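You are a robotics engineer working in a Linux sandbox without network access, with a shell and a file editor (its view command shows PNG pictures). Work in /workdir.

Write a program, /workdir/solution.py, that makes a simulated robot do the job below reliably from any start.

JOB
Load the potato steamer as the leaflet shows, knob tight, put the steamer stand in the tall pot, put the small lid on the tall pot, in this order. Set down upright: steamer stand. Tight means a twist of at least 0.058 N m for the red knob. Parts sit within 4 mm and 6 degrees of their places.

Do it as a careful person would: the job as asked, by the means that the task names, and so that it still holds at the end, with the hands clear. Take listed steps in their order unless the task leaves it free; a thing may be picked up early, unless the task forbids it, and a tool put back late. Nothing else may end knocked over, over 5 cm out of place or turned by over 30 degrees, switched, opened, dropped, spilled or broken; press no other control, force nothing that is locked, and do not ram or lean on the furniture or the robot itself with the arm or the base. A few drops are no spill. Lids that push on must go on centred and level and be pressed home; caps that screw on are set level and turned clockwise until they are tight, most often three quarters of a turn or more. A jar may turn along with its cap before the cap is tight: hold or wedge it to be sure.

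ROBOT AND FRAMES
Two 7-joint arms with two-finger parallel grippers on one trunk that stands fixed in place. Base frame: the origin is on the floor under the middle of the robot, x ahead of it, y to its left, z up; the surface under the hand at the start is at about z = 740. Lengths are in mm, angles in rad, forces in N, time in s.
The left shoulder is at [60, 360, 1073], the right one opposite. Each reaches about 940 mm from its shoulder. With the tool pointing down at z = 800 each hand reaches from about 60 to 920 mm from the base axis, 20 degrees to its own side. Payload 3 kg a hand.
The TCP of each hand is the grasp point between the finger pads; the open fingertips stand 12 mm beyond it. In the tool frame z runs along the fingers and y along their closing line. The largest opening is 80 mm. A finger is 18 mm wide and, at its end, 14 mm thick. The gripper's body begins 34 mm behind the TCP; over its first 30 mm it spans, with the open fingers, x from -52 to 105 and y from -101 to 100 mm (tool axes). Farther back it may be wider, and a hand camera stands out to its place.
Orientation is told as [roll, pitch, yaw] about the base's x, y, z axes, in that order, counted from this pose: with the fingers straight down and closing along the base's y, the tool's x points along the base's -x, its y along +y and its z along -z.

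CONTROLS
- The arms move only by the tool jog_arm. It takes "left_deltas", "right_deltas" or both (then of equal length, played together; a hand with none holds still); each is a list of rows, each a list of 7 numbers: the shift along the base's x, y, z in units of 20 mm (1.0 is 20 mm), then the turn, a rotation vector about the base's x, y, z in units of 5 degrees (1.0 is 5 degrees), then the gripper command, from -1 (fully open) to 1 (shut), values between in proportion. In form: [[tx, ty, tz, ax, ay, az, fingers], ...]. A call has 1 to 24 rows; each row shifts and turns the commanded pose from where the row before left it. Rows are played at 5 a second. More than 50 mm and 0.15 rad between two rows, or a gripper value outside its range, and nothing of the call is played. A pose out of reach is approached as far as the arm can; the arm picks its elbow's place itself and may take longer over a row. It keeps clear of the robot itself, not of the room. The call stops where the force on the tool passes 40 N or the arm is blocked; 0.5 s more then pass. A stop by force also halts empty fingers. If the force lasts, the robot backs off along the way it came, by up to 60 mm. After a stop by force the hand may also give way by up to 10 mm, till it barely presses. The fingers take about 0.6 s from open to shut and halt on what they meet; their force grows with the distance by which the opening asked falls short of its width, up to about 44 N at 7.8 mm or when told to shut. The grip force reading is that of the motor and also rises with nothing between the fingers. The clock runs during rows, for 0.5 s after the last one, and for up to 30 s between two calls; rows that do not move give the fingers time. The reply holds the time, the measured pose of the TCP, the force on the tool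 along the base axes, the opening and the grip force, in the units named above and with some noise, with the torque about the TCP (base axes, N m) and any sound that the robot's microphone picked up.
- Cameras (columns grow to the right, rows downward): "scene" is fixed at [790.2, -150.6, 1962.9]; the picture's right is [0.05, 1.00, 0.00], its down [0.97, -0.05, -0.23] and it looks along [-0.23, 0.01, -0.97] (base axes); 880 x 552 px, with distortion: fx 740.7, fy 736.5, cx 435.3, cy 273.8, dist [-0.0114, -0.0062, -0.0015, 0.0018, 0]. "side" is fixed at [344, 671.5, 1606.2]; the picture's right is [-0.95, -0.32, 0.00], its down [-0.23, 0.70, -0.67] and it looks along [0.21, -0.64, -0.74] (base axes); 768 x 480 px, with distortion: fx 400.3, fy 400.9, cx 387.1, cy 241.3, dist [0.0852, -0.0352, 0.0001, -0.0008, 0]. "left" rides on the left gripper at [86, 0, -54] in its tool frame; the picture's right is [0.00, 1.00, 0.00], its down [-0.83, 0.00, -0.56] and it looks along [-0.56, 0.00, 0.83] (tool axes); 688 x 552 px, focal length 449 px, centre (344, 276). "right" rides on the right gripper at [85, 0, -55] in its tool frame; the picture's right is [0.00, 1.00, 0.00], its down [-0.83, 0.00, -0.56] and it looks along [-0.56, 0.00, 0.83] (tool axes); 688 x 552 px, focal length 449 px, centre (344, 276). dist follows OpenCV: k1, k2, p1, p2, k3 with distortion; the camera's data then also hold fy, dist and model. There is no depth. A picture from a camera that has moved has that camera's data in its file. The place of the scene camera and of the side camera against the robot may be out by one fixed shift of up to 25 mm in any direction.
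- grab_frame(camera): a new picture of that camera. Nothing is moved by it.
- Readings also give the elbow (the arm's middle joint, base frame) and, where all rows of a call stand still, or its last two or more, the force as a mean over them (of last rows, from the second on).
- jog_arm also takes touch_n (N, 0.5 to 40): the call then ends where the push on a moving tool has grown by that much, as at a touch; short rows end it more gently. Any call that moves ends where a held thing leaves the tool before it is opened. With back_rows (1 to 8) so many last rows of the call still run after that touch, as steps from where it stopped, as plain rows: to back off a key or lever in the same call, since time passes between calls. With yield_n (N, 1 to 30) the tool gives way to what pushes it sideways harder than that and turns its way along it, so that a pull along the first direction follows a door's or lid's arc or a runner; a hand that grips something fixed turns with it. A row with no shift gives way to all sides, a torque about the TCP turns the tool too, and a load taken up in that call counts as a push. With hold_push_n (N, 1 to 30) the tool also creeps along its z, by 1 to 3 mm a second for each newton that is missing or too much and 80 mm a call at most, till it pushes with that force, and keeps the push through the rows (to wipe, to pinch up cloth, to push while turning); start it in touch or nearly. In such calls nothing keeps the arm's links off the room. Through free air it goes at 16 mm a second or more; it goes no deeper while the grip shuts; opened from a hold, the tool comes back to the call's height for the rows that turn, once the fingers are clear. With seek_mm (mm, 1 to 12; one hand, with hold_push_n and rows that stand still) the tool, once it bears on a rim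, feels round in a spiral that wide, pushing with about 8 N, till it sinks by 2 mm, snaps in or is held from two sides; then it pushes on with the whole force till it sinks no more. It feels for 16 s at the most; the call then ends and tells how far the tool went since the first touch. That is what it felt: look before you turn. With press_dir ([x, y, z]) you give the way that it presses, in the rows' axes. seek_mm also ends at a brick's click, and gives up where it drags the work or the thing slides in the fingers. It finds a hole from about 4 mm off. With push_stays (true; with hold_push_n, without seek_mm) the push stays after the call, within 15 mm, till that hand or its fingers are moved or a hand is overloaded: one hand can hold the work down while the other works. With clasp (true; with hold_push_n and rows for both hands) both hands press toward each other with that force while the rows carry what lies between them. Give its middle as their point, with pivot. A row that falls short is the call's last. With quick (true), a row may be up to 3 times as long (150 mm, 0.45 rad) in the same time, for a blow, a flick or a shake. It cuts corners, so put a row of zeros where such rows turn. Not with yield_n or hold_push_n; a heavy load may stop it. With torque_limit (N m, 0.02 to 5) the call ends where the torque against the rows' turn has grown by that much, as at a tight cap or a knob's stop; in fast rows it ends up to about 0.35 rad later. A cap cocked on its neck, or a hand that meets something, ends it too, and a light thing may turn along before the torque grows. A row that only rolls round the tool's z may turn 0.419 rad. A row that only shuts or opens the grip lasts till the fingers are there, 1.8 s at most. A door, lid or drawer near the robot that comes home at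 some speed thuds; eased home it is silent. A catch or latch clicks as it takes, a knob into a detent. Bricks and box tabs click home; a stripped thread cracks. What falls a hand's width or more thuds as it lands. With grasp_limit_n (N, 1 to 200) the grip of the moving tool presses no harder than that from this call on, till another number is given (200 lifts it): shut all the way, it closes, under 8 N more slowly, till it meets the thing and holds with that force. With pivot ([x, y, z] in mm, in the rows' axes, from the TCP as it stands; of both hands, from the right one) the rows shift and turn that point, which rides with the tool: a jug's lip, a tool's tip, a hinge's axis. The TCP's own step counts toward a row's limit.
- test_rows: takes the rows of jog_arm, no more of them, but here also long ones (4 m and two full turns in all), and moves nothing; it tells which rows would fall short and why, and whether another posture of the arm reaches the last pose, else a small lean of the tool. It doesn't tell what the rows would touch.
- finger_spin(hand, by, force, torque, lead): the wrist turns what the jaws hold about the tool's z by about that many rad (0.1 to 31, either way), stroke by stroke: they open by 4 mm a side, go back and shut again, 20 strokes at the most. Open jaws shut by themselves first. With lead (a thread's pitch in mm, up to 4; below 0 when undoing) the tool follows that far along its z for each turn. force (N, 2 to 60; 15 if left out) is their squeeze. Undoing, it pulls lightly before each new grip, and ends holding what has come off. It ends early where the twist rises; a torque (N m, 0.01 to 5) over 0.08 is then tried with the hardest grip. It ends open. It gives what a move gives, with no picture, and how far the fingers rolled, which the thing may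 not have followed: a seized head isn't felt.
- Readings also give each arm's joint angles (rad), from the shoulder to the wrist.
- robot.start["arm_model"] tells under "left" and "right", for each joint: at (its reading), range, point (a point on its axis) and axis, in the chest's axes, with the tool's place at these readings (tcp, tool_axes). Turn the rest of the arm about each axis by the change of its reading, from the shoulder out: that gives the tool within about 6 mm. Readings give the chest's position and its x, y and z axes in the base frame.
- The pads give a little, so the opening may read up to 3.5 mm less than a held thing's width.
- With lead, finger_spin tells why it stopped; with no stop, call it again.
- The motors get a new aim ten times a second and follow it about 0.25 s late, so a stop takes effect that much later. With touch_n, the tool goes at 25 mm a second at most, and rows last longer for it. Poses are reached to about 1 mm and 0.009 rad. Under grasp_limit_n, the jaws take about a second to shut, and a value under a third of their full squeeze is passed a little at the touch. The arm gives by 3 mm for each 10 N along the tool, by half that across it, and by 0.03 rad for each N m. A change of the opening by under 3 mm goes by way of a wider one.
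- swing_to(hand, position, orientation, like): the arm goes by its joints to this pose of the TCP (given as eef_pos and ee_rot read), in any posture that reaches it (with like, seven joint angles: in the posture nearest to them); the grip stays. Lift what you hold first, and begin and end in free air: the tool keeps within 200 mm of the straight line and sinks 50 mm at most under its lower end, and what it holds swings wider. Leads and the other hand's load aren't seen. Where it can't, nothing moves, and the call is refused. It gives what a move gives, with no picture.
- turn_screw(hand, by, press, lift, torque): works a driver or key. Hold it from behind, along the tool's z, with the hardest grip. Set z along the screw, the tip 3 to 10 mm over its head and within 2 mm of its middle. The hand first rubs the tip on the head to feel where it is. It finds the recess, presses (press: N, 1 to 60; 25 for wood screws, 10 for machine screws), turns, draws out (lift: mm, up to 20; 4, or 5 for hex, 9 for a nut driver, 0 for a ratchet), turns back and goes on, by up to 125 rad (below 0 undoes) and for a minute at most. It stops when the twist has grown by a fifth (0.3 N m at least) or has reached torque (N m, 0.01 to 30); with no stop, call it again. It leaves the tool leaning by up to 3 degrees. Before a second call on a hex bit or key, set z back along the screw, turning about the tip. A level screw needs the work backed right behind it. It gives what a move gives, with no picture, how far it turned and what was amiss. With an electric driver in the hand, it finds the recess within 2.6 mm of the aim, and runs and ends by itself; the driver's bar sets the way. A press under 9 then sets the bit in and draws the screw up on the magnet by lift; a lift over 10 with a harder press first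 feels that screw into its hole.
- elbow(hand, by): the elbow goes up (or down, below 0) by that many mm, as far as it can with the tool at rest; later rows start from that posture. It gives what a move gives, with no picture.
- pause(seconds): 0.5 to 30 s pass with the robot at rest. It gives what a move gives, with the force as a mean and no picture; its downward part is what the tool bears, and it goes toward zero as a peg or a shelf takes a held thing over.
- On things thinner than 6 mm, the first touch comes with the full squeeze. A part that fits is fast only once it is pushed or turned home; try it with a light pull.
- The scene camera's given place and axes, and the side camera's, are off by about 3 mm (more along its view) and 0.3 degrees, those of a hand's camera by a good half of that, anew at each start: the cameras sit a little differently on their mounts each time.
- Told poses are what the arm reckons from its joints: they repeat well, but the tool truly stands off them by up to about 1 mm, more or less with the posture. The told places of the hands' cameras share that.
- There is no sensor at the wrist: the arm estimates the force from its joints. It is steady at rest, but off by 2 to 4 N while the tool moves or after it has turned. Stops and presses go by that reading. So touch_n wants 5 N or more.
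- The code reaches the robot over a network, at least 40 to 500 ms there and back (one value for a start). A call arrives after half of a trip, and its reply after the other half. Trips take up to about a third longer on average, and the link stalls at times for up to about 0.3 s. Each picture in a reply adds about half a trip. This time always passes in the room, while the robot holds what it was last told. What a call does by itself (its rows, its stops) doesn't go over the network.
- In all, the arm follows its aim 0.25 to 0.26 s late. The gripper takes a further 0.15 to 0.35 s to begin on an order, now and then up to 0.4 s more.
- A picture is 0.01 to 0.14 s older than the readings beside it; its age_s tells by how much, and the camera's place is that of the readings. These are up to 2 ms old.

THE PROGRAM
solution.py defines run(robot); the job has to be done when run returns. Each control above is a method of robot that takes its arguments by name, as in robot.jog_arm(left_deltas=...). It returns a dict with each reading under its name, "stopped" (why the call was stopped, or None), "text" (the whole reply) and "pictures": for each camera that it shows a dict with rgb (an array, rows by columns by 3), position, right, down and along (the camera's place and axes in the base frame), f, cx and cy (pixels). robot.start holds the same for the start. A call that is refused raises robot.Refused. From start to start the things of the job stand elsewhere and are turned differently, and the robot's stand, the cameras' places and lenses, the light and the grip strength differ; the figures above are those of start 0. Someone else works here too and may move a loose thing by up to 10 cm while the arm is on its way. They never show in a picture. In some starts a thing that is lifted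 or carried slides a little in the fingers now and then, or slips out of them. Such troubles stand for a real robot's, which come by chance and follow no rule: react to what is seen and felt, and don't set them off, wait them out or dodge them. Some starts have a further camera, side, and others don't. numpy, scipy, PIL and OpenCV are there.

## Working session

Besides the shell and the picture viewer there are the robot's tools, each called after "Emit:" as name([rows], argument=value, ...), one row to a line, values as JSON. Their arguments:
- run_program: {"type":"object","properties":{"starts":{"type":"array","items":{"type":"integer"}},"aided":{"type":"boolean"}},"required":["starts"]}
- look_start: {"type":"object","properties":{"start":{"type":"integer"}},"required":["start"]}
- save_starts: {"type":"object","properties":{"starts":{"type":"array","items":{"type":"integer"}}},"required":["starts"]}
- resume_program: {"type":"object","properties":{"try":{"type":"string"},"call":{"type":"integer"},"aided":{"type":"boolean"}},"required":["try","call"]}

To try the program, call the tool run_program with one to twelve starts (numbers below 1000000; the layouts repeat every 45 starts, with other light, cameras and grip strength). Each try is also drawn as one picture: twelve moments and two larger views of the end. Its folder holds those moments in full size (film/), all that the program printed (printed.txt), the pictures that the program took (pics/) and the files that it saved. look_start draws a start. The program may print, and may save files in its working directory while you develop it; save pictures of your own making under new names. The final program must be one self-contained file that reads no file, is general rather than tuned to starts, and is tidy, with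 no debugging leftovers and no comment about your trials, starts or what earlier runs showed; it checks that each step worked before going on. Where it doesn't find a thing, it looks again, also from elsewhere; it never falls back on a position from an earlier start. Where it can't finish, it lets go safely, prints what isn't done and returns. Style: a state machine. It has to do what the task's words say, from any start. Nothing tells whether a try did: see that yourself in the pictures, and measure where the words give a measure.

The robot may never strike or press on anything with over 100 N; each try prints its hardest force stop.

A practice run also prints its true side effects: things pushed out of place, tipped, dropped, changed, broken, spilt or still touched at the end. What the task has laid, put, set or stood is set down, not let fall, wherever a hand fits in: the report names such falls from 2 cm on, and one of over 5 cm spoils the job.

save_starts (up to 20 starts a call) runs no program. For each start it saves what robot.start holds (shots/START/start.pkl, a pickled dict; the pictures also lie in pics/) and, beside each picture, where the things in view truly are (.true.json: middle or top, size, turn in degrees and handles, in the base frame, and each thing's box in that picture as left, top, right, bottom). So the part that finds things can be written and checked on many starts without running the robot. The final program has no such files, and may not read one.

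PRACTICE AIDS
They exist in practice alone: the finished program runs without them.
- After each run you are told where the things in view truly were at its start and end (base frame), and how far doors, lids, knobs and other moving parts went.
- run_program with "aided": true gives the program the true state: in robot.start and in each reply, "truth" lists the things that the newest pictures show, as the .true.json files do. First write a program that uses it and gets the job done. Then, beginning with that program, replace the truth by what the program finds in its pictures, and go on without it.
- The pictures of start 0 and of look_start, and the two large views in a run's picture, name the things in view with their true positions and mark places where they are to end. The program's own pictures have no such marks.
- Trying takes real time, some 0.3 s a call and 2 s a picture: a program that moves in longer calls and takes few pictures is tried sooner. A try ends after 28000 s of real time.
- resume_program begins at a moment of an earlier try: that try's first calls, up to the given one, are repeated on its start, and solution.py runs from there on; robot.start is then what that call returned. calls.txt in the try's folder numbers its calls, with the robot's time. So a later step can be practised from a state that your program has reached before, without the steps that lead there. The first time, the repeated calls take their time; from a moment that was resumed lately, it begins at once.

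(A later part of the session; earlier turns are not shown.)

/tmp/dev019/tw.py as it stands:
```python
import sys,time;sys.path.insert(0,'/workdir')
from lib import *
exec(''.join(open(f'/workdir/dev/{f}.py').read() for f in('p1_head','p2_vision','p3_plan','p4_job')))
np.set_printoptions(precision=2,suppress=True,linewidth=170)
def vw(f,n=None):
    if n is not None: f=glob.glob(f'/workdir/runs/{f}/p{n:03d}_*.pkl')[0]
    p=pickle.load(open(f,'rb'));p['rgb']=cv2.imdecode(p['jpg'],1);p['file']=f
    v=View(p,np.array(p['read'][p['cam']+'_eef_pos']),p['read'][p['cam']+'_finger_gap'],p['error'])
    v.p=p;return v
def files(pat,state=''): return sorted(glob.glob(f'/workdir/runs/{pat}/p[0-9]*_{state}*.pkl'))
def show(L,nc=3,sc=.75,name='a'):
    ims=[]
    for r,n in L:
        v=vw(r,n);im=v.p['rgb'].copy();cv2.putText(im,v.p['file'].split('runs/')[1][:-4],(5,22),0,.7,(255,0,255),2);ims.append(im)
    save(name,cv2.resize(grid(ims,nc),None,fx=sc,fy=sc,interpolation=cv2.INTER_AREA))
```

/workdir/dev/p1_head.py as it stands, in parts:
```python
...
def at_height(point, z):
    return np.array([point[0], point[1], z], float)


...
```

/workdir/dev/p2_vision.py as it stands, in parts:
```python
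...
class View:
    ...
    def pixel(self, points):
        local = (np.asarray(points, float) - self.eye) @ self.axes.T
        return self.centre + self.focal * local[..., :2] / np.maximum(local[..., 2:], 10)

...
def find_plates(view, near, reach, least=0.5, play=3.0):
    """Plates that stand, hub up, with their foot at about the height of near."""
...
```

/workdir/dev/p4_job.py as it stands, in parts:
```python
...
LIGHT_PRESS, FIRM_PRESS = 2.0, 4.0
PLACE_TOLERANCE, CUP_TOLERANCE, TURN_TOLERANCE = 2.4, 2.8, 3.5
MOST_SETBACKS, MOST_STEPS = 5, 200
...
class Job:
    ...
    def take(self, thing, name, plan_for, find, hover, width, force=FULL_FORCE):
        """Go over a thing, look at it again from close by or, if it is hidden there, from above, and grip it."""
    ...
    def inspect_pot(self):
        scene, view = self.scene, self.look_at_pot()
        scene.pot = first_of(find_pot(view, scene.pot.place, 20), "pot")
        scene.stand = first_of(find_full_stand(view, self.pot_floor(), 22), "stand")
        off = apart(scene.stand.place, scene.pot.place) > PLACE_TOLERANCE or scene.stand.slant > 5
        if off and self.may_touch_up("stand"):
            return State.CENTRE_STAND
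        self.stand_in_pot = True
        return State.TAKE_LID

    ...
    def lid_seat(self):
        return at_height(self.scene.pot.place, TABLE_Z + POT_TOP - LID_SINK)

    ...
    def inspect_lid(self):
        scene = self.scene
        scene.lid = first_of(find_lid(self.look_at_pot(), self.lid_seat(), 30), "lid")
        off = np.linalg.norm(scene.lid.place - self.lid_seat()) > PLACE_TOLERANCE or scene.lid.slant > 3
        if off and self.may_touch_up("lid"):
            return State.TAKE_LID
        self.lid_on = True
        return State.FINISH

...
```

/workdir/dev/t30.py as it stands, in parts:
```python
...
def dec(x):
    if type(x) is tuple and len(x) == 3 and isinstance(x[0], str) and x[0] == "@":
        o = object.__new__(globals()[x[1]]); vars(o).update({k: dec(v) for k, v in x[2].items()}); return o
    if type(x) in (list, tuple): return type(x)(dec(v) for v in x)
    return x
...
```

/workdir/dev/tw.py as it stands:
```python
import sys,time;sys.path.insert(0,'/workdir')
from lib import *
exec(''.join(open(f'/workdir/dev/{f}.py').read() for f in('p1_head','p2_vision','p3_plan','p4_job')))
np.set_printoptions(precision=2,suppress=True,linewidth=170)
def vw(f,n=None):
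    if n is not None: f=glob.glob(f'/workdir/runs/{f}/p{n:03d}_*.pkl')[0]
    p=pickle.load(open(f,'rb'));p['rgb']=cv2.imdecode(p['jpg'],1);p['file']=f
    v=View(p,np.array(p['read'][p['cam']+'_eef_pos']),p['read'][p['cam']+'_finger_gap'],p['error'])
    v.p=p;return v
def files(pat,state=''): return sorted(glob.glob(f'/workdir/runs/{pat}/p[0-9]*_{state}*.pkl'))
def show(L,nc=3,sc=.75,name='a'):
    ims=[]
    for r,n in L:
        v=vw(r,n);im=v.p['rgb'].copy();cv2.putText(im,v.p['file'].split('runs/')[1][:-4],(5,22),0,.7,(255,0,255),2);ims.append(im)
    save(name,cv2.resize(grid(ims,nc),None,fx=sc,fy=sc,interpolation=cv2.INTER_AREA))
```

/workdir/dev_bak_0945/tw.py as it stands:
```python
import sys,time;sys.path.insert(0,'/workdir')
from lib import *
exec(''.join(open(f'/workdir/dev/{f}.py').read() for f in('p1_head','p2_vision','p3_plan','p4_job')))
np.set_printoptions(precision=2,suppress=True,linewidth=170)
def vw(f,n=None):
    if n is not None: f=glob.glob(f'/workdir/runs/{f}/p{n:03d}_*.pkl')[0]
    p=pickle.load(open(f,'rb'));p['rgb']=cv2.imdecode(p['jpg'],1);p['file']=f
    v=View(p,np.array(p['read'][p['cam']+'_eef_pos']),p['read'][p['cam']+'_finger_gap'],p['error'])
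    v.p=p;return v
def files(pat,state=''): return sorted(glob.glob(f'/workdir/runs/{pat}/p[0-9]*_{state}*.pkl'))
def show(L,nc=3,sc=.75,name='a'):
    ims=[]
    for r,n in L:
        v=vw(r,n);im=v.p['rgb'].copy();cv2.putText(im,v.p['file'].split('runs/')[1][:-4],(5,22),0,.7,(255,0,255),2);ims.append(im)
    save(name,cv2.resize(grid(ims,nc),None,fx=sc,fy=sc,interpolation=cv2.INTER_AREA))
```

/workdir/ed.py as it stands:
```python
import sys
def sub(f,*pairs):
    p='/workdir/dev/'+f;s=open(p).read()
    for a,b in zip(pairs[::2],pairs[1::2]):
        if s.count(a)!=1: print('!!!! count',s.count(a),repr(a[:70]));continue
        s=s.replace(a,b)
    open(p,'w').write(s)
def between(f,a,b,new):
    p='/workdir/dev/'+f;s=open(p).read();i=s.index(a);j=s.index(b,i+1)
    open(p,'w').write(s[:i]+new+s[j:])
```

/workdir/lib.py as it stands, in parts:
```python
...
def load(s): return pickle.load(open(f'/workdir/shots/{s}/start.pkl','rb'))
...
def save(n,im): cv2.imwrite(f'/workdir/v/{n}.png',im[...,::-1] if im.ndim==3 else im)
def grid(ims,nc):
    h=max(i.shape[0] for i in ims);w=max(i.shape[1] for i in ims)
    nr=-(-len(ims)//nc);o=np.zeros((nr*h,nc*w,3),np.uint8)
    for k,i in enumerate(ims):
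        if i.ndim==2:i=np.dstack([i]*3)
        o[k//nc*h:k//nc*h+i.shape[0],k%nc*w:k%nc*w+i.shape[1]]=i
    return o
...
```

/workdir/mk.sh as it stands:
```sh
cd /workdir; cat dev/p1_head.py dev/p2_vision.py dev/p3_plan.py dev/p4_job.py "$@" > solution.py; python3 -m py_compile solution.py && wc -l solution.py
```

Emit:
run_program(starts=[2702,2750,2798,2847,2895,2943,2992,3043], aided=true)

```text
start 2702: the program ran to its end; ended at 1242 s after 594 calls; force stops 0; side effects: none; picture: runs/039_start2702/film.png
truly, at the start (base frame, mm): steamer stand middle [448.0, 65.0, 819.0], turned -100.0 degrees; steaming plate middle [360.0, 415.0, 765.0], turned -90.0 degrees; scrubbed potato middle [369.0, -59.0, 758.0], turned 145.0 degrees; scrubbed potato middle [308.0, -125.0, 758.0], turned 137.0 degrees; scrubbed potato middle [423.0, -116.0, 758.0], turned 80.0 degrees; steaming plate middle [324.0, 254.0, 765.0], turned -90.0 degrees; scrubbed potato middle [257.0, -32.0, 754.0], turned 97.0 degrees; scrubbed potato middle [260.0, -189.0, 754.0], turned -101.0 degrees; scrubbed potato middle [360.0, -177.0, 758.0], turned -35.0 degrees; steaming plate middle [520.0, 415.0, 765.0], turned -90.0 degrees; scrubbed potato middle [587.0, 6.0, 754.0], turned -2.0 degrees; scrubbed potato middle [583.0, 65.0, 754.0], turned 24.0 degrees; scrubbed potato middle [330.0, 67.0, 754.0], turned -166.0 degrees; red knob middle [254.0, 381.0, 753.0], turned 54.0 degrees; tall pot middle [434.0, -429.0, 824.0], turned -146.0 degrees; small lid middle [650.0, -148.0, 771.0], turned -3.0 degrees
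truly, at the end (base frame, mm): steamer stand middle [448.0, 62.0, 819.0], turned -100.0 degrees; steaming plate middle [448.0, 62.0, 823.0], turned -148.0 degrees; scrubbed potato middle [470.0, 26.0, 819.0], turned 139.0 degrees; scrubbed potato middle [468.0, 100.0, 818.0], turned 167.0 degrees; scrubbed potato middle [423.0, -116.0, 758.0], turned 80.0 degrees; steaming plate middle [448.0, 62.0, 781.0], turned -147.0 degrees; scrubbed potato middle [257.0, -32.0, 754.0], turned 97.0 degrees; scrubbed potato middle [406.0, 61.0, 778.0], turned 29.0 degrees; scrubbed potato middle [360.0, -177.0, 758.0], turned -35.0 degrees; steaming plate middle [545.0, 79.0, 779.0], turned -142.0 degrees; scrubbed potato middle [469.0, 28.0, 776.0], turned 27.0 degrees; scrubbed potato middle [466.0, 101.0, 775.0], turned 20.0 degrees; scrubbed potato middle [406.0, 61.0, 820.0], turned -166.0 degrees; red knob middle [343.0, 252.0, 757.0], turned 73.0 degrees; tall pot middle [434.0, -429.0, 824.0], turned -146.0 degrees; small lid middle [650.0, -148.0, 771.0], turned -3.0 degrees
EMULATED slip SEAT_POTATO 8
Could not put the potato in a cup: the thing slipped out of the fingers.
EMULATED slip THREAD_PLATE 12
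Could not put the plate on the rod: the thing slipped out of the fingers.
Could not take a plate: the plate is not where it was expected.
Could not take a plate: the plate is not where it was expected.
Could not take a plate: the plate is not where it was expected.
Could not take a plate: the plate is not where it was expected.
Could not take a plate: the plate is not where it was expected.
Could not take a plate: the plate is not where it was expected.
Not done: 1 plate(s) not on the stand, 3 potato(es) not loaded, knob not tight, stand not in the pot, lid not on the pot.

start 2750: the program ran to its end; ended at 1411 s after 685 calls; force stops 0; side effects: none; picture: runs/039_start2750/film.png
truly, at the start (base frame, mm): steamer stand middle [695.0, 60.0, 819.0], turned -90.0 degrees; steaming plate middle [593.0, 424.0, 765.0], turned -89.0 degrees; scrubbed potato middle [517.0, 42.0, 754.0], turned -16.0 degrees; scrubbed potato middle [653.0, -134.0, 758.0], turned 109.0 degrees; scrubbed potato middle [563.0, -163.0, 758.0], turned -177.0 degrees; steaming plate middle [597.0, 254.0, 765.0], turned -89.0 degrees; scrubbed potato middle [670.0, -73.0, 758.0], turned -3.0 degrees; scrubbed potato middle [528.0, 133.0, 754.0], turned 3.0 degrees; scrubbed potato middle [575.0, 26.0, 754.0], turned 79.0 degrees; steaming plate middle [761.0, 387.0, 765.0], turned -178.0 degrees; scrubbed potato middle [793.0, 100.0, 754.0], turned 125.0 degrees; scrubbed potato middle [856.0, 75.0, 754.0], turned 75.0 degrees; scrubbed potato middle [503.0, -171.0, 754.0], turned 86.0 degrees; red knob middle [728.0, 150.0, 753.0], turned -102.0 degrees; tall pot middle [689.0, -404.0, 824.0], turned 161.0 degrees; small lid middle [820.0, -140.0, 771.0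], turned -90.0 degrees
truly, at the end (base frame, mm): steamer stand middle [687.0, -403.0, 823.0], turned -89.0 degrees; steaming plate middle [688.0, -403.0, 869.0], turned -152.0 degrees; scrubbed potato middle [710.0, -441.0, 864.0], turned -110.0 degrees; scrubbed potato middle [647.0, -403.0, 864.0], turned -179.0 degrees; scrubbed potato middle [712.0, -368.0, 864.0], turned -165.0 degrees; steaming plate middle [688.0, -403.0, 785.0], turned -28.0 degrees; scrubbed potato middle [645.0, -404.0, 822.0], turned 14.0 degrees; scrubbed potato middle [711.0, -438.0, 822.0], turned -54.0 degrees; scrubbed potato middle [706.0, -366.0, 780.0], turned 111.0 degrees; steaming plate middle [688.0, -403.0, 827.0], turned -29.0 degrees; scrubbed potato middle [710.0, -442.0, 781.0], turned 169.0 degrees; scrubbed potato middle [645.0, -405.0, 781.0], turned 117.0 degrees; scrubbed potato middle [710.0, -367.0, 823.0], turned 118.0 degrees; red knob middle [687.0, -403.0, 903.0], turned -170.0 degrees; tall pot middle [689.0, -404.0, 824.0], turned 161.0 degrees; small lid middle [688.0, -404.0, 932.0], turned -84.0 degrees
EMULATED slip SEAT_POTATO 10
Could not put the potato in a cup: the thing slipped out of the fingers.
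EMULATED slip THREAD_PLATE 8
Could not put the plate on the rod: the thing slipped out of the fingers.
Could not check what is on the stand: the knob is not to be seen.
Could not take the knob: the knob is not where it was expected.
The knob is tight, with a twist of about 0.10 N m.
EMULATED slip SET_LID 9
Could not put the lid on the pot: the thing slipped out of the fingers.
The steamer is loaded and in the pot, and the lid is on.

start 2798: the program ran to its end; ended at 1546 s after 703 calls; force stops 0; side effects: none; picture: runs/039_start2798/film.png
truly, at the start (base frame, mm): steamer stand middle [645.0, 60.0, 819.0], turned -90.0 degrees; steaming plate middle [559.0, 403.0, 765.0], turned -92.0 degrees; scrubbed potato middle [679.0, -105.0, 754.0], turned -128.0 degrees; scrubbed potato middle [474.0, 33.0, 754.0], turned 58.0 degrees; scrubbed potato middle [468.0, 105.0, 754.0], turned -1.0 degrees; steaming plate middle [552.0, 233.0, 765.0], turned -92.0 degrees; scrubbed potato middle [542.0, 39.0, 754.0], turned 161.0 degrees; scrubbed potato middle [452.0, -159.0, 754.0], turned 105.0 degrees; scrubbed potato middle [499.0, -237.0, 754.0], turned 174.0 degrees; steaming plate middle [720.0, 428.0, 765.0], turned 177.0 degrees; scrubbed potato middle [797.0, 93.0, 754.0], turned 145.0 degrees; scrubbed potato middle [777.0, 12.0, 754.0], turned -103.0 degrees; scrubbed potato middle [478.0, -25.0, 754.0], turned -165.0 degrees; red knob middle [751.0, 230.0, 757.0], turned -155.0 degrees; tall pot middle [698.0, -431.0, 824.0], turned 105.0 degrees; small lid middle [814.0, -141.0, 771.0], turned 89.0 degrees
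truly, at the end (base frame, mm): steamer stand middle [697.0, -431.0, 823.0], turned -131.0 degrees; steaming plate middle [697.0, -432.0, 827.0], turned -67.0 degrees; scrubbed potato middle [693.0, -474.0, 865.0], turned -155.0 degrees; scrubbed potato middle [690.0, -478.0, 823.0], turned -8.0 degrees; scrubbed potato middle [738.0, -417.0, 822.0], turned 3.0 degrees; steaming plate middle [698.0, -432.0, 785.0], turned -69.0 degrees; scrubbed potato middle [739.0, -417.0, 781.0], turned 163.0 degrees; scrubbed potato middle [736.0, -414.0, 865.0], turned 55.0 degrees; scrubbed potato middle [664.0, -407.0, 864.0], turned 153.0 degrees; steaming plate middle [697.0, -432.0, 869.0], turned -66.0 degrees; scrubbed potato middle [663.0, -407.0, 780.0], turned 154.0 degrees; scrubbed potato middle [693.0, -473.0, 780.0], turned -84.0 degrees; scrubbed potato middle [662.0, -405.0, 823.0], turned 80.0 degrees; red knob middle [697.0, -431.0, 903.0], turned 33.0 degrees; tall pot middle [698.0, -431.0, 824.0], turned 105.0 degrees; small lid middle [696.0, -431.0, 932.0], turned 149.0 degrees
EMULATED slip THREAD_PLATE 8
Could not put the plate on the rod: the thing slipped out of the fingers.
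EMULATED slip SEAT_POTATO 7
Could not put the potato in a cup: the thing slipped out of the fingers.
Could not set the knob on the rod: the thing slipped out of the fingers.
The knob is tight, with a twist of about 0.25 N m.
Could not put the stand in the pot: the thing slipped out of the fingers.
EMULATED slip SET_LID 6
Could not put the lid on the pot: the thing slipped out of the fingers.
The steamer is loaded and in the pot, and the lid is on.

start 2847: the program ran to its end; ended at 1111 s after 573 calls; force stops 0; side effects: none; picture: runs/039_start2847/film.png
truly, at the start (base frame, mm): steamer stand middle [553.0, 61.0, 819.0], turned -90.0 degrees; steaming plate middle [455.0, 445.0, 765.0], turned -93.0 degrees; scrubbed potato middle [376.0, -236.0, 754.0], turned -44.0 degrees; scrubbed potato middle [438.0, 23.0, 754.0], turned -47.0 degrees; scrubbed potato middle [436.0, -175.0, 758.0], turned -89.0 degrees; steaming plate middle [456.0, 255.0, 765.0], turned 101.0 degrees; scrubbed potato middle [353.0, -45.0, 754.0], turned -85.0 degrees; scrubbed potato middle [458.0, -68.0, 758.0], turned -3.0 degrees; scrubbed potato middle [439.0, -235.0, 754.0], turned 55.0 degrees; steaming plate middle [615.0, 437.0, 765.0], turned -93.0 degrees; scrubbed potato middle [654.0, 28.0, 754.0], turned 173.0 degrees; scrubbed potato middle [404.0, -122.0, 758.0], turned -166.0 degrees; scrubbed potato middle [512.0, -177.0, 758.0], turned 106.0 degrees; red knob middle [432.0, 82.0, 753.0], turned -63.0 degrees; tall pot middle [586.0, -425.0, 824.0], turned -163.0 degrees; small lid middle [688.0, -141.0, 771.0], turned -91.0 degrees
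truly, at the end (base frame, mm): steamer stand middle [586.0, -425.0, 823.0], turned -113.0 degrees; steaming plate middle [586.0, -424.0, 869.0], turned 178.0 degrees; scrubbed potato middle [625.0, -398.0, 781.0], turned 7.0 degrees; scrubbed potato middle [552.0, -402.0, 823.0], turned -78.0 degrees; scrubbed potato middle [546.0, -404.0, 780.0], turned -45.0 degrees; steaming plate middle [586.0, -425.0, 785.0], turned 63.0 degrees; scrubbed potato middle [551.0, -402.0, 864.0], turned -124.0 degrees; scrubbed potato middle [585.0, -466.0, 822.0], turned -26.0 degrees; scrubbed potato middle [625.0, -401.0, 823.0], turned 161.0 degrees; steaming plate middle [586.0, -425.0, 827.0], turned 179.0 degrees; scrubbed potato middle [589.0, -468.0, 781.0], turned 131.0 degrees; scrubbed potato middle [626.0, -404.0, 864.0], turned -177.0 degrees; scrubbed potato middle [586.0, -468.0, 864.0], turned 54.0 degrees; red knob middle [586.0, -425.0, 903.0], turned 77.0 degrees; tall pot middle [586.0, -425.0, 824.0], turned -163.0 degrees; small lid middle [586.0, -426.0, 932.0], turned -90.0 degrees
EMULATED slip SEAT_POTATO 5
Could not put the potato in a cup: the thing slipped out of the fingers.
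EMULATED slip THREAD_PLATE 10
Could not put the plate on the rod: the thing slipped out of the fingers.
The knob is tight, with a twist of about 0.30 N m.
EMULATED slip SET_LID 7
Could not put the lid on the pot: the thing slipped out of the fingers.
The steamer is loaded and in the pot, and the lid is on.

start 2895: the program ran to its end; ended at 1561 s after 742 calls; force stops 0; side effects: none; picture: runs/039_start2895/film.png
truly, at the start (base frame, mm): steamer stand middle [646.0, 47.0, 819.0], turned -97.0 degrees; steaming plate middle [552.0, 420.0, 765.0], turned -87.0 degrees; scrubbed potato middle [497.0, -99.0, 758.0], turned -31.0 degrees; scrubbed potato middle [558.0, -187.0, 758.0], turned -120.0 degrees; scrubbed potato middle [497.0, -190.0, 758.0], turned -116.0 degrees; steaming plate middle [642.0, 230.0, 765.0], turned -2.0 degrees; scrubbed potato middle [507.0, 15.0, 754.0], turned 35.0 degrees; scrubbed potato middle [560.0, -124.0, 758.0], turned -82.0 degrees; scrubbed potato middle [775.0, 79.0, 754.0], turned -31.0 degrees; steaming plate middle [712.0, 428.0, 765.0], turned -87.0 degrees; scrubbed potato middle [460.0, 92.0, 754.0], turned 68.0 degrees; scrubbed potato middle [612.0, -125.0, 758.0], turned 59.0 degrees; scrubbed potato middle [612.0, -177.0, 758.0], turned 106.0 degrees; red knob middle [542.0, 108.0, 753.0], turned -153.0 degrees; tall pot middle [647.0, -399.0, 824.0], turned 59.0 degrees; small lid middle [770.0, -140.0, 771.0], turned -90.0 degrees
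truly, at the end (base frame, mm): steamer stand middle [646.0, -399.0, 823.0], turned -123.0 degrees; steaming plate middle [647.0, -399.0, 827.0], turned -73.0 degrees; scrubbed potato middle [689.0, -387.0, 822.0], turned -60.0 degrees; scrubbed potato middle [615.0, -371.0, 864.0], turned -110.0 degrees; scrubbed potato middle [638.0, -439.0, 822.0], turned 162.0 degrees; steaming plate middle [646.0, -400.0, 785.0], turned -72.0 degrees; scrubbed potato middle [638.0, -442.0, 864.0], turned 12.0 degrees; scrubbed potato middle [688.0, -386.0, 780.0], turned -109.0 degrees; scrubbed potato middle [635.0, -443.0, 780.0], turned -32.0 degrees; steaming plate middle [646.0, -400.0, 869.0], turned 168.0 degrees; scrubbed potato middle [686.0, -386.0, 864.0], turned 50.0 degrees; scrubbed potato middle [613.0, -373.0, 780.0], turned -2.0 degrees; scrubbed potato middle [615.0, -369.0, 822.0], turned 129.0 degrees; red knob middle [646.0, -399.0, 903.0], turned -90.0 degrees; tall pot middle [647.0, -399.0, 824.0], turned 59.0 degrees; small lid middle [647.0, -398.0, 932.0], turned -90.0 degrees
EMULATED slip SEAT_POTATO 7
Could not put the potato in a cup: the thing slipped out of the fingers.
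EMULATED slip THREAD_PLATE 9
Could not put the plate on the rod: the thing slipped out of the fingers.
Could not take a potato: the potato is not where it was expected.
The knob is tight, with a twist of about 0.18 N m.
EMULATED slip SET_LID 12
Could not put the lid on the pot: the thing slipped out of the fingers.
The steamer is loaded and in the pot, and the lid is on.

start 2943: the program ran to its end; ended at 1286 s after 591 calls; force stops 0; side effects: none; picture: runs/039_start2943/film.png
truly, at the start (base frame, mm): steamer stand middle [545.0, 10.0, 819.0], turned -90.0 degrees; steaming plate middle [463.0, 375.0, 765.0], turned -91.0 degrees; scrubbed potato middle [438.0, -41.0, 754.0], turned 128.0 degrees; scrubbed potato middle [361.0, -82.0, 754.0], turned -173.0 degrees; scrubbed potato middle [358.0, -326.0, 754.0], turned 67.0 degrees; steaming plate middle [460.0, 205.0, 765.0], turned -91.0 degrees; scrubbed potato middle [529.0, -237.0, 758.0], turned -102.0 degrees; scrubbed potato middle [374.0, 54.0, 754.0], turned -171.0 degrees; scrubbed potato middle [443.0, 28.0, 754.0], turned -142.0 degrees; steaming plate middle [638.0, 314.0, 765.0], turned 93.0 degrees; scrubbed potato middle [512.0, -123.0, 758.0], turned 12.0 degrees; scrubbed potato middle [685.0, -44.0, 754.0], turned 97.0 degrees; scrubbed potato middle [470.0, -279.0, 754.0], turned 149.0 degrees; red knob middle [689.0, 18.0, 753.0], turned -31.0 degrees; tall pot middle [531.0, -469.0, 824.0], turned 19.0 degrees; small lid middle [670.0, -190.0, 771.0], turned -90.0 degrees
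truly, at the end (base frame, mm): steamer stand middle [531.0, -469.0, 823.0], turned -119.0 degrees; steaming plate middle [531.0, -469.0, 869.0], turned -175.0 degrees; scrubbed potato middle [492.0, -451.0, 864.0], turned 98.0 degrees; scrubbed potato middle [535.0, -513.0, 864.0], turned 157.0 degrees; scrubbed potato middle [492.0, -452.0, 781.0], turned 159.0 degrees; steaming plate middle [531.0, -469.0, 785.0], turned -174.0 degrees; scrubbed potato middle [567.0, -445.0, 864.0], turned -142.0 degrees; scrubbed potato middle [538.0, -512.0, 823.0], turned 160.0 degrees; scrubbed potato middle [566.0, -444.0, 781.0], turned -106.0 degrees; steaming plate middle [531.0, -469.0, 827.0], turned 68.0 degrees; scrubbed potato middle [492.0, -453.0, 823.0], turned 2.0 degrees; scrubbed potato middle [538.0, -514.0, 781.0], turned 68.0 degrees; scrubbed potato middle [566.0, -443.0, 823.0], turned 119.0 degrees; red knob middle [531.0, -469.0, 903.0], turned 131.0 degrees; tall pot middle [531.0, -469.0, 824.0], turned 19.0 degrees; small lid middle [530.0, -469.0, 932.0], turned -90.0 degrees
EMULATED slip SEAT_POTATO 9
Could not put the potato in a cup: the thing slipped out of the fingers.
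EMULATED slip THREAD_PLATE 8
Could not put the plate on the rod: the thing slipped out of the fingers.
The knob is tight, with a twist of about 0.33 N m.
EMULATED slip SET_LID 8
Could not put the lid on the pot: the thing slipped out of the fingers.
The steamer is loaded and in the pot, and the lid is on.

start 2992: the program ran to its end; ended at 1394 s after 736 calls; force stops 0; side effects: steam lid was dropped, not set down; small lid was let fall 16 cm into its place; picture: runs/039_start2992/film.png
truly, at the start (base frame, mm): steamer stand middle [658.0, 24.0, 819.0], turned -84.0 degrees; steaming plate middle [539.0, 399.0, 765.0], turned 35.0 degrees; scrubbed potato middle [785.0, 44.0, 754.0], turned 9.0 degrees; scrubbed potato middle [477.0, -19.0, 754.0], turned -178.0 degrees; scrubbed potato middle [471.0, -363.0, 754.0], turned -135.0 degrees; steaming plate middle [567.0, 203.0, 765.0], turned -92.0 degrees; scrubbed potato middle [558.0, -165.0, 758.0], turned 80.0 degrees; scrubbed potato middle [518.0, 66.0, 754.0], turned -77.0 degrees; scrubbed potato middle [492.0, -214.0, 758.0], turned -61.0 degrees; steaming plate middle [733.0, 367.0, 765.0], turned -92.0 degrees; scrubbed potato middle [556.0, -32.0, 754.0], turned -9.0 degrees; scrubbed potato middle [763.0, -15.0, 754.0], turned -85.0 degrees; scrubbed potato middle [618.0, -199.0, 758.0], turned -20.0 degrees; red knob middle [714.0, 151.0, 757.0], turned 7.0 degrees; tall pot middle [698.0, -458.0, 824.0], turned 42.0 degrees; small lid middle [770.0, -190.0, 771.0], turned -90.0 degrees
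truly, at the end (base frame, mm): steamer stand middle [694.0, -459.0, 823.0], turned -110.0 degrees; steaming plate middle [695.0, -459.0, 869.0], turned 64.0 degrees; scrubbed potato middle [697.0, -501.0, 781.0], turned 30.0 degrees; scrubbed potato middle [656.0, -440.0, 864.0], turned 165.0 degrees; scrubbed potato middle [698.0, -503.0, 823.0], turned -170.0 degrees; steaming plate middle [695.0, -459.0, 785.0], turned -57.0 degrees; scrubbed potato middle [730.0, -437.0, 823.0], turned 54.0 degrees; scrubbed potato middle [731.0, -436.0, 781.0], turned -82.0 degrees; scrubbed potato middle [732.0, -435.0, 864.0], turned -46.0 degrees; steaming plate middle [694.0, -459.0, 827.0], turned -177.0 degrees; scrubbed potato middle [655.0, -441.0, 823.0], turned -53.0 degrees; scrubbed potato middle [656.0, -439.0, 781.0], turned -151.0 degrees; scrubbed potato middle [697.0, -502.0, 864.0], turned -87.0 degrees; red knob middle [694.0, -459.0, 903.0], turned 120.0 degrees; tall pot middle [698.0, -458.0, 824.0], turned 42.0 degrees; small lid middle [748.0, -302.0, 834.0], turned -72.0 degrees
Could not take a plate: the fingers shut to 0 mm, not 18 mm.
EMULATED slip THREAD_PLATE 7
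Could not put the plate on the rod: the thing slipped out of the fingers.
EMULATED slip SEAT_POTATO 5
Could not put the potato in a cup: the thing slipped out of the fingers.
The knob is tight, with a twist of about 0.22 N m.
EMULATED slip SET_LID 13
Could not put the lid on the pot: the thing slipped out of the fingers.
Could not look over the table: not found: lid.
Could not look over the table: not found: lid.
Could not take the lid: the lid is not where it was expected.
Could not look over the table: not found: lid.
Could not look over the table: not found: lid.
Not done: lid not on the pot.

start 3043: the program ran to its end; ended at 1215 s after 561 calls; force stops 0; side effects: none; picture: runs/039_start3043/film.png
truly, at the start (base frame, mm): steamer stand middle [546.0, 65.0, 819.0], turned -87.0 degrees; steaming plate middle [442.0, 479.0, 765.0], turned 9.0 degrees; scrubbed potato middle [377.0, 44.0, 754.0], turned 33.0 degrees; scrubbed potato middle [435.0, 33.0, 754.0], turned 119.0 degrees; scrubbed potato middle [443.0, -226.0, 754.0], turned -84.0 degrees; steaming plate middle [460.0, 245.0, 765.0], turned -90.0 degrees; scrubbed potato middle [487.0, -64.0, 758.0], turned -114.0 degrees; scrubbed potato middle [702.0, 15.0, 754.0], turned -74.0 degrees; scrubbed potato middle [390.0, 112.0, 754.0], turned -173.0 degrees; steaming plate middle [620.0, 378.0, 765.0], turned -2.0 degrees; scrubbed potato middle [354.0, -36.0, 754.0], turned 176.0 degrees; scrubbed potato middle [378.0, -226.0, 754.0], turned 69.0 degrees; scrubbed potato middle [643.0, 118.0, 754.0], turned 97.0 degrees; red knob middle [618.0, 192.0, 757.0], turned -128.0 degrees; tall pot middle [571.0, -407.0, 824.0], turned 120.0 degrees; small lid middle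 [678.0, -144.0, 771.0], turned -90.0 degrees
truly, at the end (base frame, mm): steamer stand middle [546.0, 64.0, 819.0], turned -87.0 degrees; steaming plate middle [547.0, 63.0, 823.0], turned -24.0 degrees; scrubbed potato middle [564.0, 102.0, 818.0], turned 72.0 degrees; scrubbed potato middle [570.0, 30.0, 776.0], turned 127.0 degrees; scrubbed potato middle [443.0, -226.0, 754.0], turned -84.0 degrees; steaming plate middle [546.0, 64.0, 781.0], turned -145.0 degrees; scrubbed potato middle [571.0, 28.0, 818.0], turned -113.0 degrees; scrubbed potato middle [923.0, -217.0, 754.0], turned -139.0 degrees; scrubbed potato middle [503.0, 61.0, 778.0], turned -145.0 degrees; steaming plate middle [671.0, 69.0, 775.0], turned -40.0 degrees; scrubbed potato middle [354.0, -36.0, 754.0], turned 176.0 degrees; scrubbed potato middle [505.0, 61.0, 819.0], turned -92.0 degrees; scrubbed potato middle [563.0, 101.0, 776.0], turned 83.0 degrees; red knob middle [618.0, 192.0, 757.0], turned -128.0 degrees; tall pot middle [571.0, -407.0, 824.0], turned 120.0 degrees; small lid middle [678.0, -144.0, 771.0], turned -90.0 degrees
EMULATED slip THREAD_PLATE 11
Could not put the plate on the rod: the thing slipped out of the fingers.
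EMULATED slip SEAT_POTATO 5
Could not put the potato in a cup: the thing slipped out of the fingers.
Could not take a plate: the plate is not where it was expected.
Could not take a plate: the plate is not where it was expected.
Could not take a plate: the plate is not where it was expected.
Could not take a plate: the plate is not where it was expected.
Could not take a plate: the plate is not where it was expected.
Could not take a plate: the plate is not where it was expected.
Not done: 1 plate(s) not on the stand, 3 potato(es) not loaded, knob not tight, stand not in the pot, lid not on the pot.
```

```bash
cd /workdir && cat > dev/t48.py <<'E'
exec(open('dev/tw.py').read())
L=[]
for r,st,key in (('039_start2702','TAKE_PLATE','plate'),('039_start3043','TAKE_PLATE','plate'),('039_start2992','TAKE_LID','lid')):
    F=files(r,st)[-2:]
    for f in F: L.append((r,int(f.split('/')[-1][1:4])))
    print(r,[(t['centre'],t['tilt']) for t in vw(F[-1]).p['truth'] if key in t['name']])
L[4]=(L[4][0],L[4][1]-3)
show(L,3,.6)
E
python3 dev/t48.py; for r in runs/03[469]*; do grep -A7 "== INSPECT_POT" $r/log.txt | grep "find_p" | tail -2 | sed -e "s/.*'err', array//; s/))\]//" | tr '\n' ' '; grep "find_pot" $r/log.txt | tail -1 | awk '{printf "%s %s | ", $3,$4}'; done
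```

```text
039_start2702 [([360.0, 415.0, 765.0], 0), ([449.0, 63.0, 781.0], 2), ([546.0, 79.0, 778.0], 24)]
039_start3043 [([442.0, 479.0, 765.0], 0), ([547.0, 64.0, 781.0], 2), ([669.0, 69.0, 775.0], 20)]
039_start2992 [([748.0, -302.0, 834.0], 59)]
([-1.5, -1.1] ([-1.7, -0.8] [ 558.5 | ([-0.2, -0.3] ([ 0.2, -0.4] [ 617.8 | ([-0.2,  1.2] ([-0. ,  0.8] [ 591.8 | [ 529.3 | ([-2. ,  0.1] ([-2. , -0.2] [ 665.4 | ([-1.7, -0.5] ([-1.1, -0.1] [ 606.3 | ([ 0.4, -0.2] ([-0.4, -0.1] [ 507.4 | ([-1.4, -0.8] ([-1.3, -1.3] [ 696.6 | ([-0.6, -0.1] ([-0.5, -0.3] [ 519.4 | ([-1.8, -0.1] ([-1.6,  0.2] [ 645.6 | ([-0.5,  0.8] ([-0.5,  0.4] [ 567.5 | ([-0.4, -0.8] ([ 0.1, -0.3] [ 558.6 | [735.3 24.8 | ([-0.7,  0.5] ([-0.3, -0.4] [ 657.3 | [355.8 -58.6 | ([-1.8,  0.1] ([-0.9,  0.3] [ 587.2 | [ 617.4 | [ 307.8 | ([-1.9,  0. ] ([-1.8,  0.2] [ 687.3 | ([-1.4,  0.7] ([-0.4,  0.2] [ 696.7 | ([0.7, 0.7] ([1.3, 0. ] [ 586.8 | ([0.1, 0.9] ([-0.4,  0.4] [ 647.3 | ([-0.1,  0.2] ([0.1, 0.4] [ 530.6 | ([-1.3, -0.5] ([-0.4, -0.5] [ 696.7 | [ 428.6 | 
```

View /workdir/v/a.png

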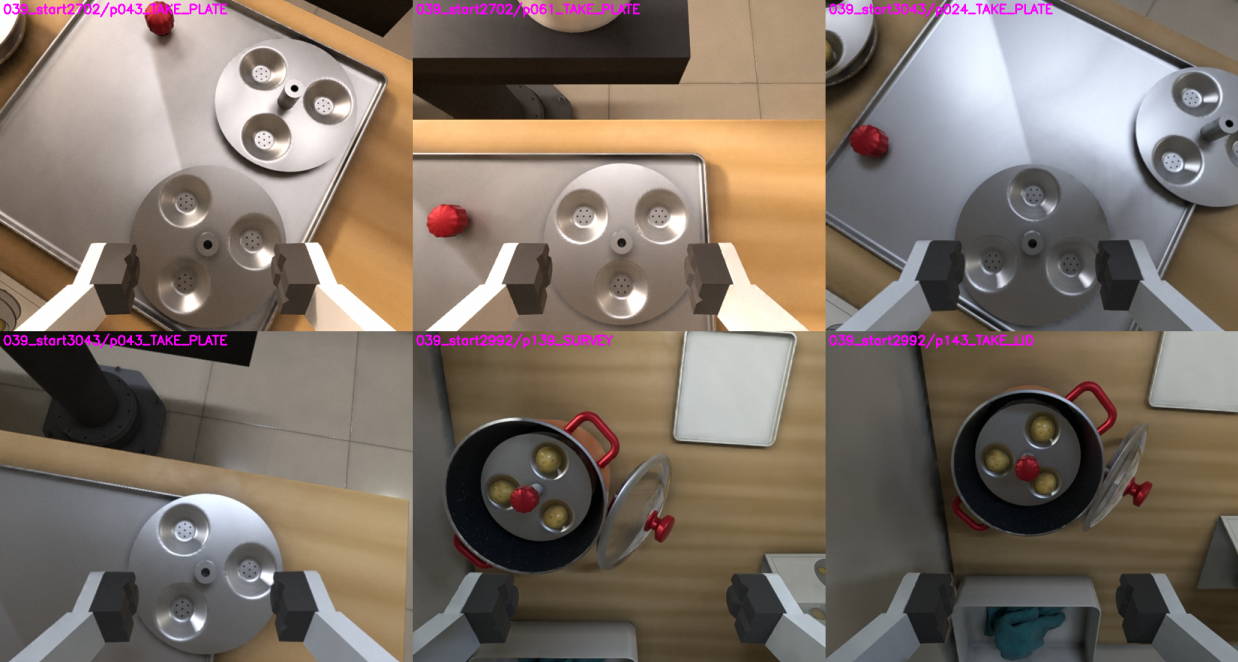

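```bash
cd /workdir && cat > dev/t48.py <<'E'
exec(open('dev/tw.py').read())
ims=[]
for r,c in (('039_start2702',(546,79,778)),('039_start3043',(669,69,775))):
    F=files(r,'SURVEY')[-16:]
    V=sorted((vw(f) for f in F),key=lambda v:np.linalg.norm(v.pixel(c)-(344,200)))[:4]
    for v in V:
        ims.append(cv2.getRectSubPix(v.rgb,(320,320),tuple(map(float,v.pixel(np.array(c)-(40,0,0)))))); print(v.p['file'][-16:],[(p.place,round(float(p.score),2)) for p in find_plates(v,at_height(c,750),60,0.1)])
save('a',grid(ims,4))
E
python3 dev/t48.py
```

```text
/p147_SURVEY.pkl [(array([500.25,  57.65, 749.12]), 0.39)]
/p153_SURVEY.pkl [(array([500.38,  39.61, 749.68]), 0.38)]
/p150_SURVEY.pkl [(array([502.91,  89.5 , 749.98]), 0.36)]
/p145_SURVEY.pkl [(array([508.66,  60.81, 749.06]), 0.39)]
/p146_SURVEY.pkl [(array([670.75,  66.87, 750.32]), 0.35)]
/p152_SURVEY.pkl [(array([675.96,  65.76, 750.42]), 0.24)]
/p149_SURVEY.pkl [(array([673.33,  74.52, 750.79]), 0.28)]
/p156_SURVEY.pkl [(array([671.04,  67.63, 750.78]), 0.34)]
```

View /workdir/v/a.png

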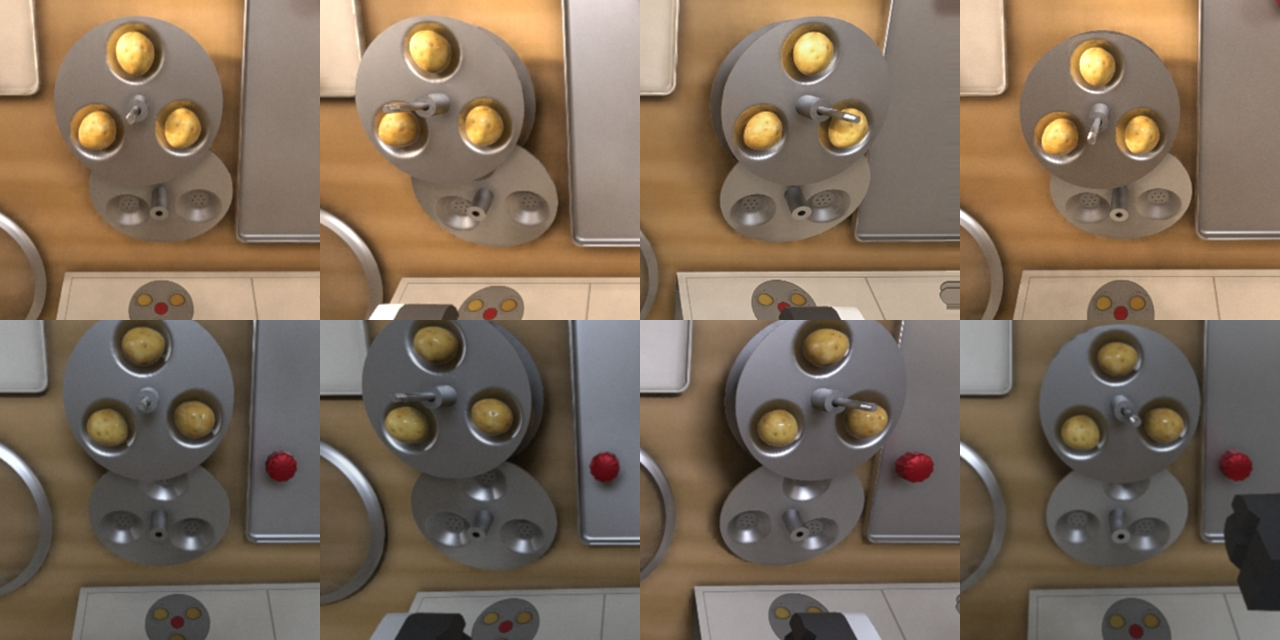

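```bash
cd /workdir && cat > dev/t49.py <<'E'
exec(open('dev/t41.py').read())
for r in sorted(os.listdir('runs')):
    if not r.startswith(('028','032','034','036','039')): continue
    try: SS=list(map(pickle.loads,pickle.load(open(f'runs/{r}/states.pkl','rb'))))
    except: continue
    out=[]
    for S,N in zip(SS,SS[1:]):
        if S['state']=='INSPECT_POT':
            s=dec(N['job']['scene']); p=dec(N['job']['plan']); out.append(((s.stand.place-s.pot.place)[:2].round(1).tolist(),int(p.leave[4]),int(p.take[5]),int(p.leave[5])))
    if out: print(r[9:],int(s.pot.place[0]),out)
E
python3 dev/t49.py
```

```text
1043 697 [([-0.7, 0.3], 0, -30, -30)]
1091 640 [([-0.0, 0.5], 0, 30, 30)]
1183 524 [([-0.2, 0.4], 8, -30, -30)]
1244 683 [([-2.7, -1.6], 0, -30, -30)]
900 547 [([-0.8, -0.7], 8, -30, -30)]
947 433 [([0.6, -0.7], 16, 0, 0)]
994 558 [([0.7, 0.2], 0, 30, 30)]
1137 585 [([-0.5, -0.1], 8, -30, -30)]
1402 638 [([-3.6, 0.8], -16, 70, 140), ([0.9, -1.3], 8, 0, 0)]
1545 646 [([-0.7, 0.4], 0, 30, 30)]
947 433 [([-0.3, 0.2], 16, 0, 0)]
1626 558 [([-0.2, 1.3], 8, 0, 0)]
1726 617 [([-0.6, -1.0], 8, 0, 0)]
1772 591 [([1.1, 0.6], 8, 0, 0)]
1864 664 [([-1.0, 1.7], 0, 0, 0)]
1910 606 [([-1.4, 0.5], 0, 0, 0)]
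1956 507 [([-0.8, 0.1], 8, 0, 0)]
2002 696 [([-0.9, -0.5], 0, 0, 0)]
2049 519 [([-1.9, 0.8], 8, 0, 0)]
1680 645 [([-3.1, 0.0], 0, 0, 0), ([0.2, 0.3], 8, 0, 0)]
2251 567 [([0.1, -0.5], 8, 0, 0)]
2299 558 [([0.5, 0.5], 0, 0, 0)]
2395 657 [([-0.6, -0.9], 8, 30, 30)]
2498 587 [([-2.1, 0.2], 0, 0, 0)]
2750 687 [([-1.0, 1.2], -8, 60, 90)]
2798 696 [([-0.0, -1.5], 0, 30, 30)]
2847 586 [([0.5, 0.3], 8, 0, 0)]
2895 647 [([-0.5, -0.4], 0, 0, 0)]
2943 530 [([0.2, 0.2], 8, 0, 0)]
2992 696 [([-2.0, -1.0], 0, 0, 0)]
```

```bash
cd /workdir && python3 - <<'E'
from ed import *
sub('p4_job.py', 'PLACE_TOLERANCE, CUP_TOLERANCE, TURN_TOLERANCE = 2.4, 2.8, 3.5', 'STAND_TOLERANCE, LID_TOLERANCE, CUP_TOLERANCE, TURN_TOLERANCE = 2.0, 2.8, 2.8, 3.5',
'scene.pot.place) > PLACE_TOLERANCE', 'scene.pot.place) > STAND_TOLERANCE', 'self.lid_seat()) > PLACE_TOLERANCE', 'self.lid_seat()) > LID_TOLERANCE')
E
sh mk.sh; awk 'length>120' solution.py; python3 -m pyflakes solution.py 2>&1 | head; grep -n "truth\|open(\|pickle" solution.py
```

```text
1764 solution.py
python3.13: No module named pyflakes
```

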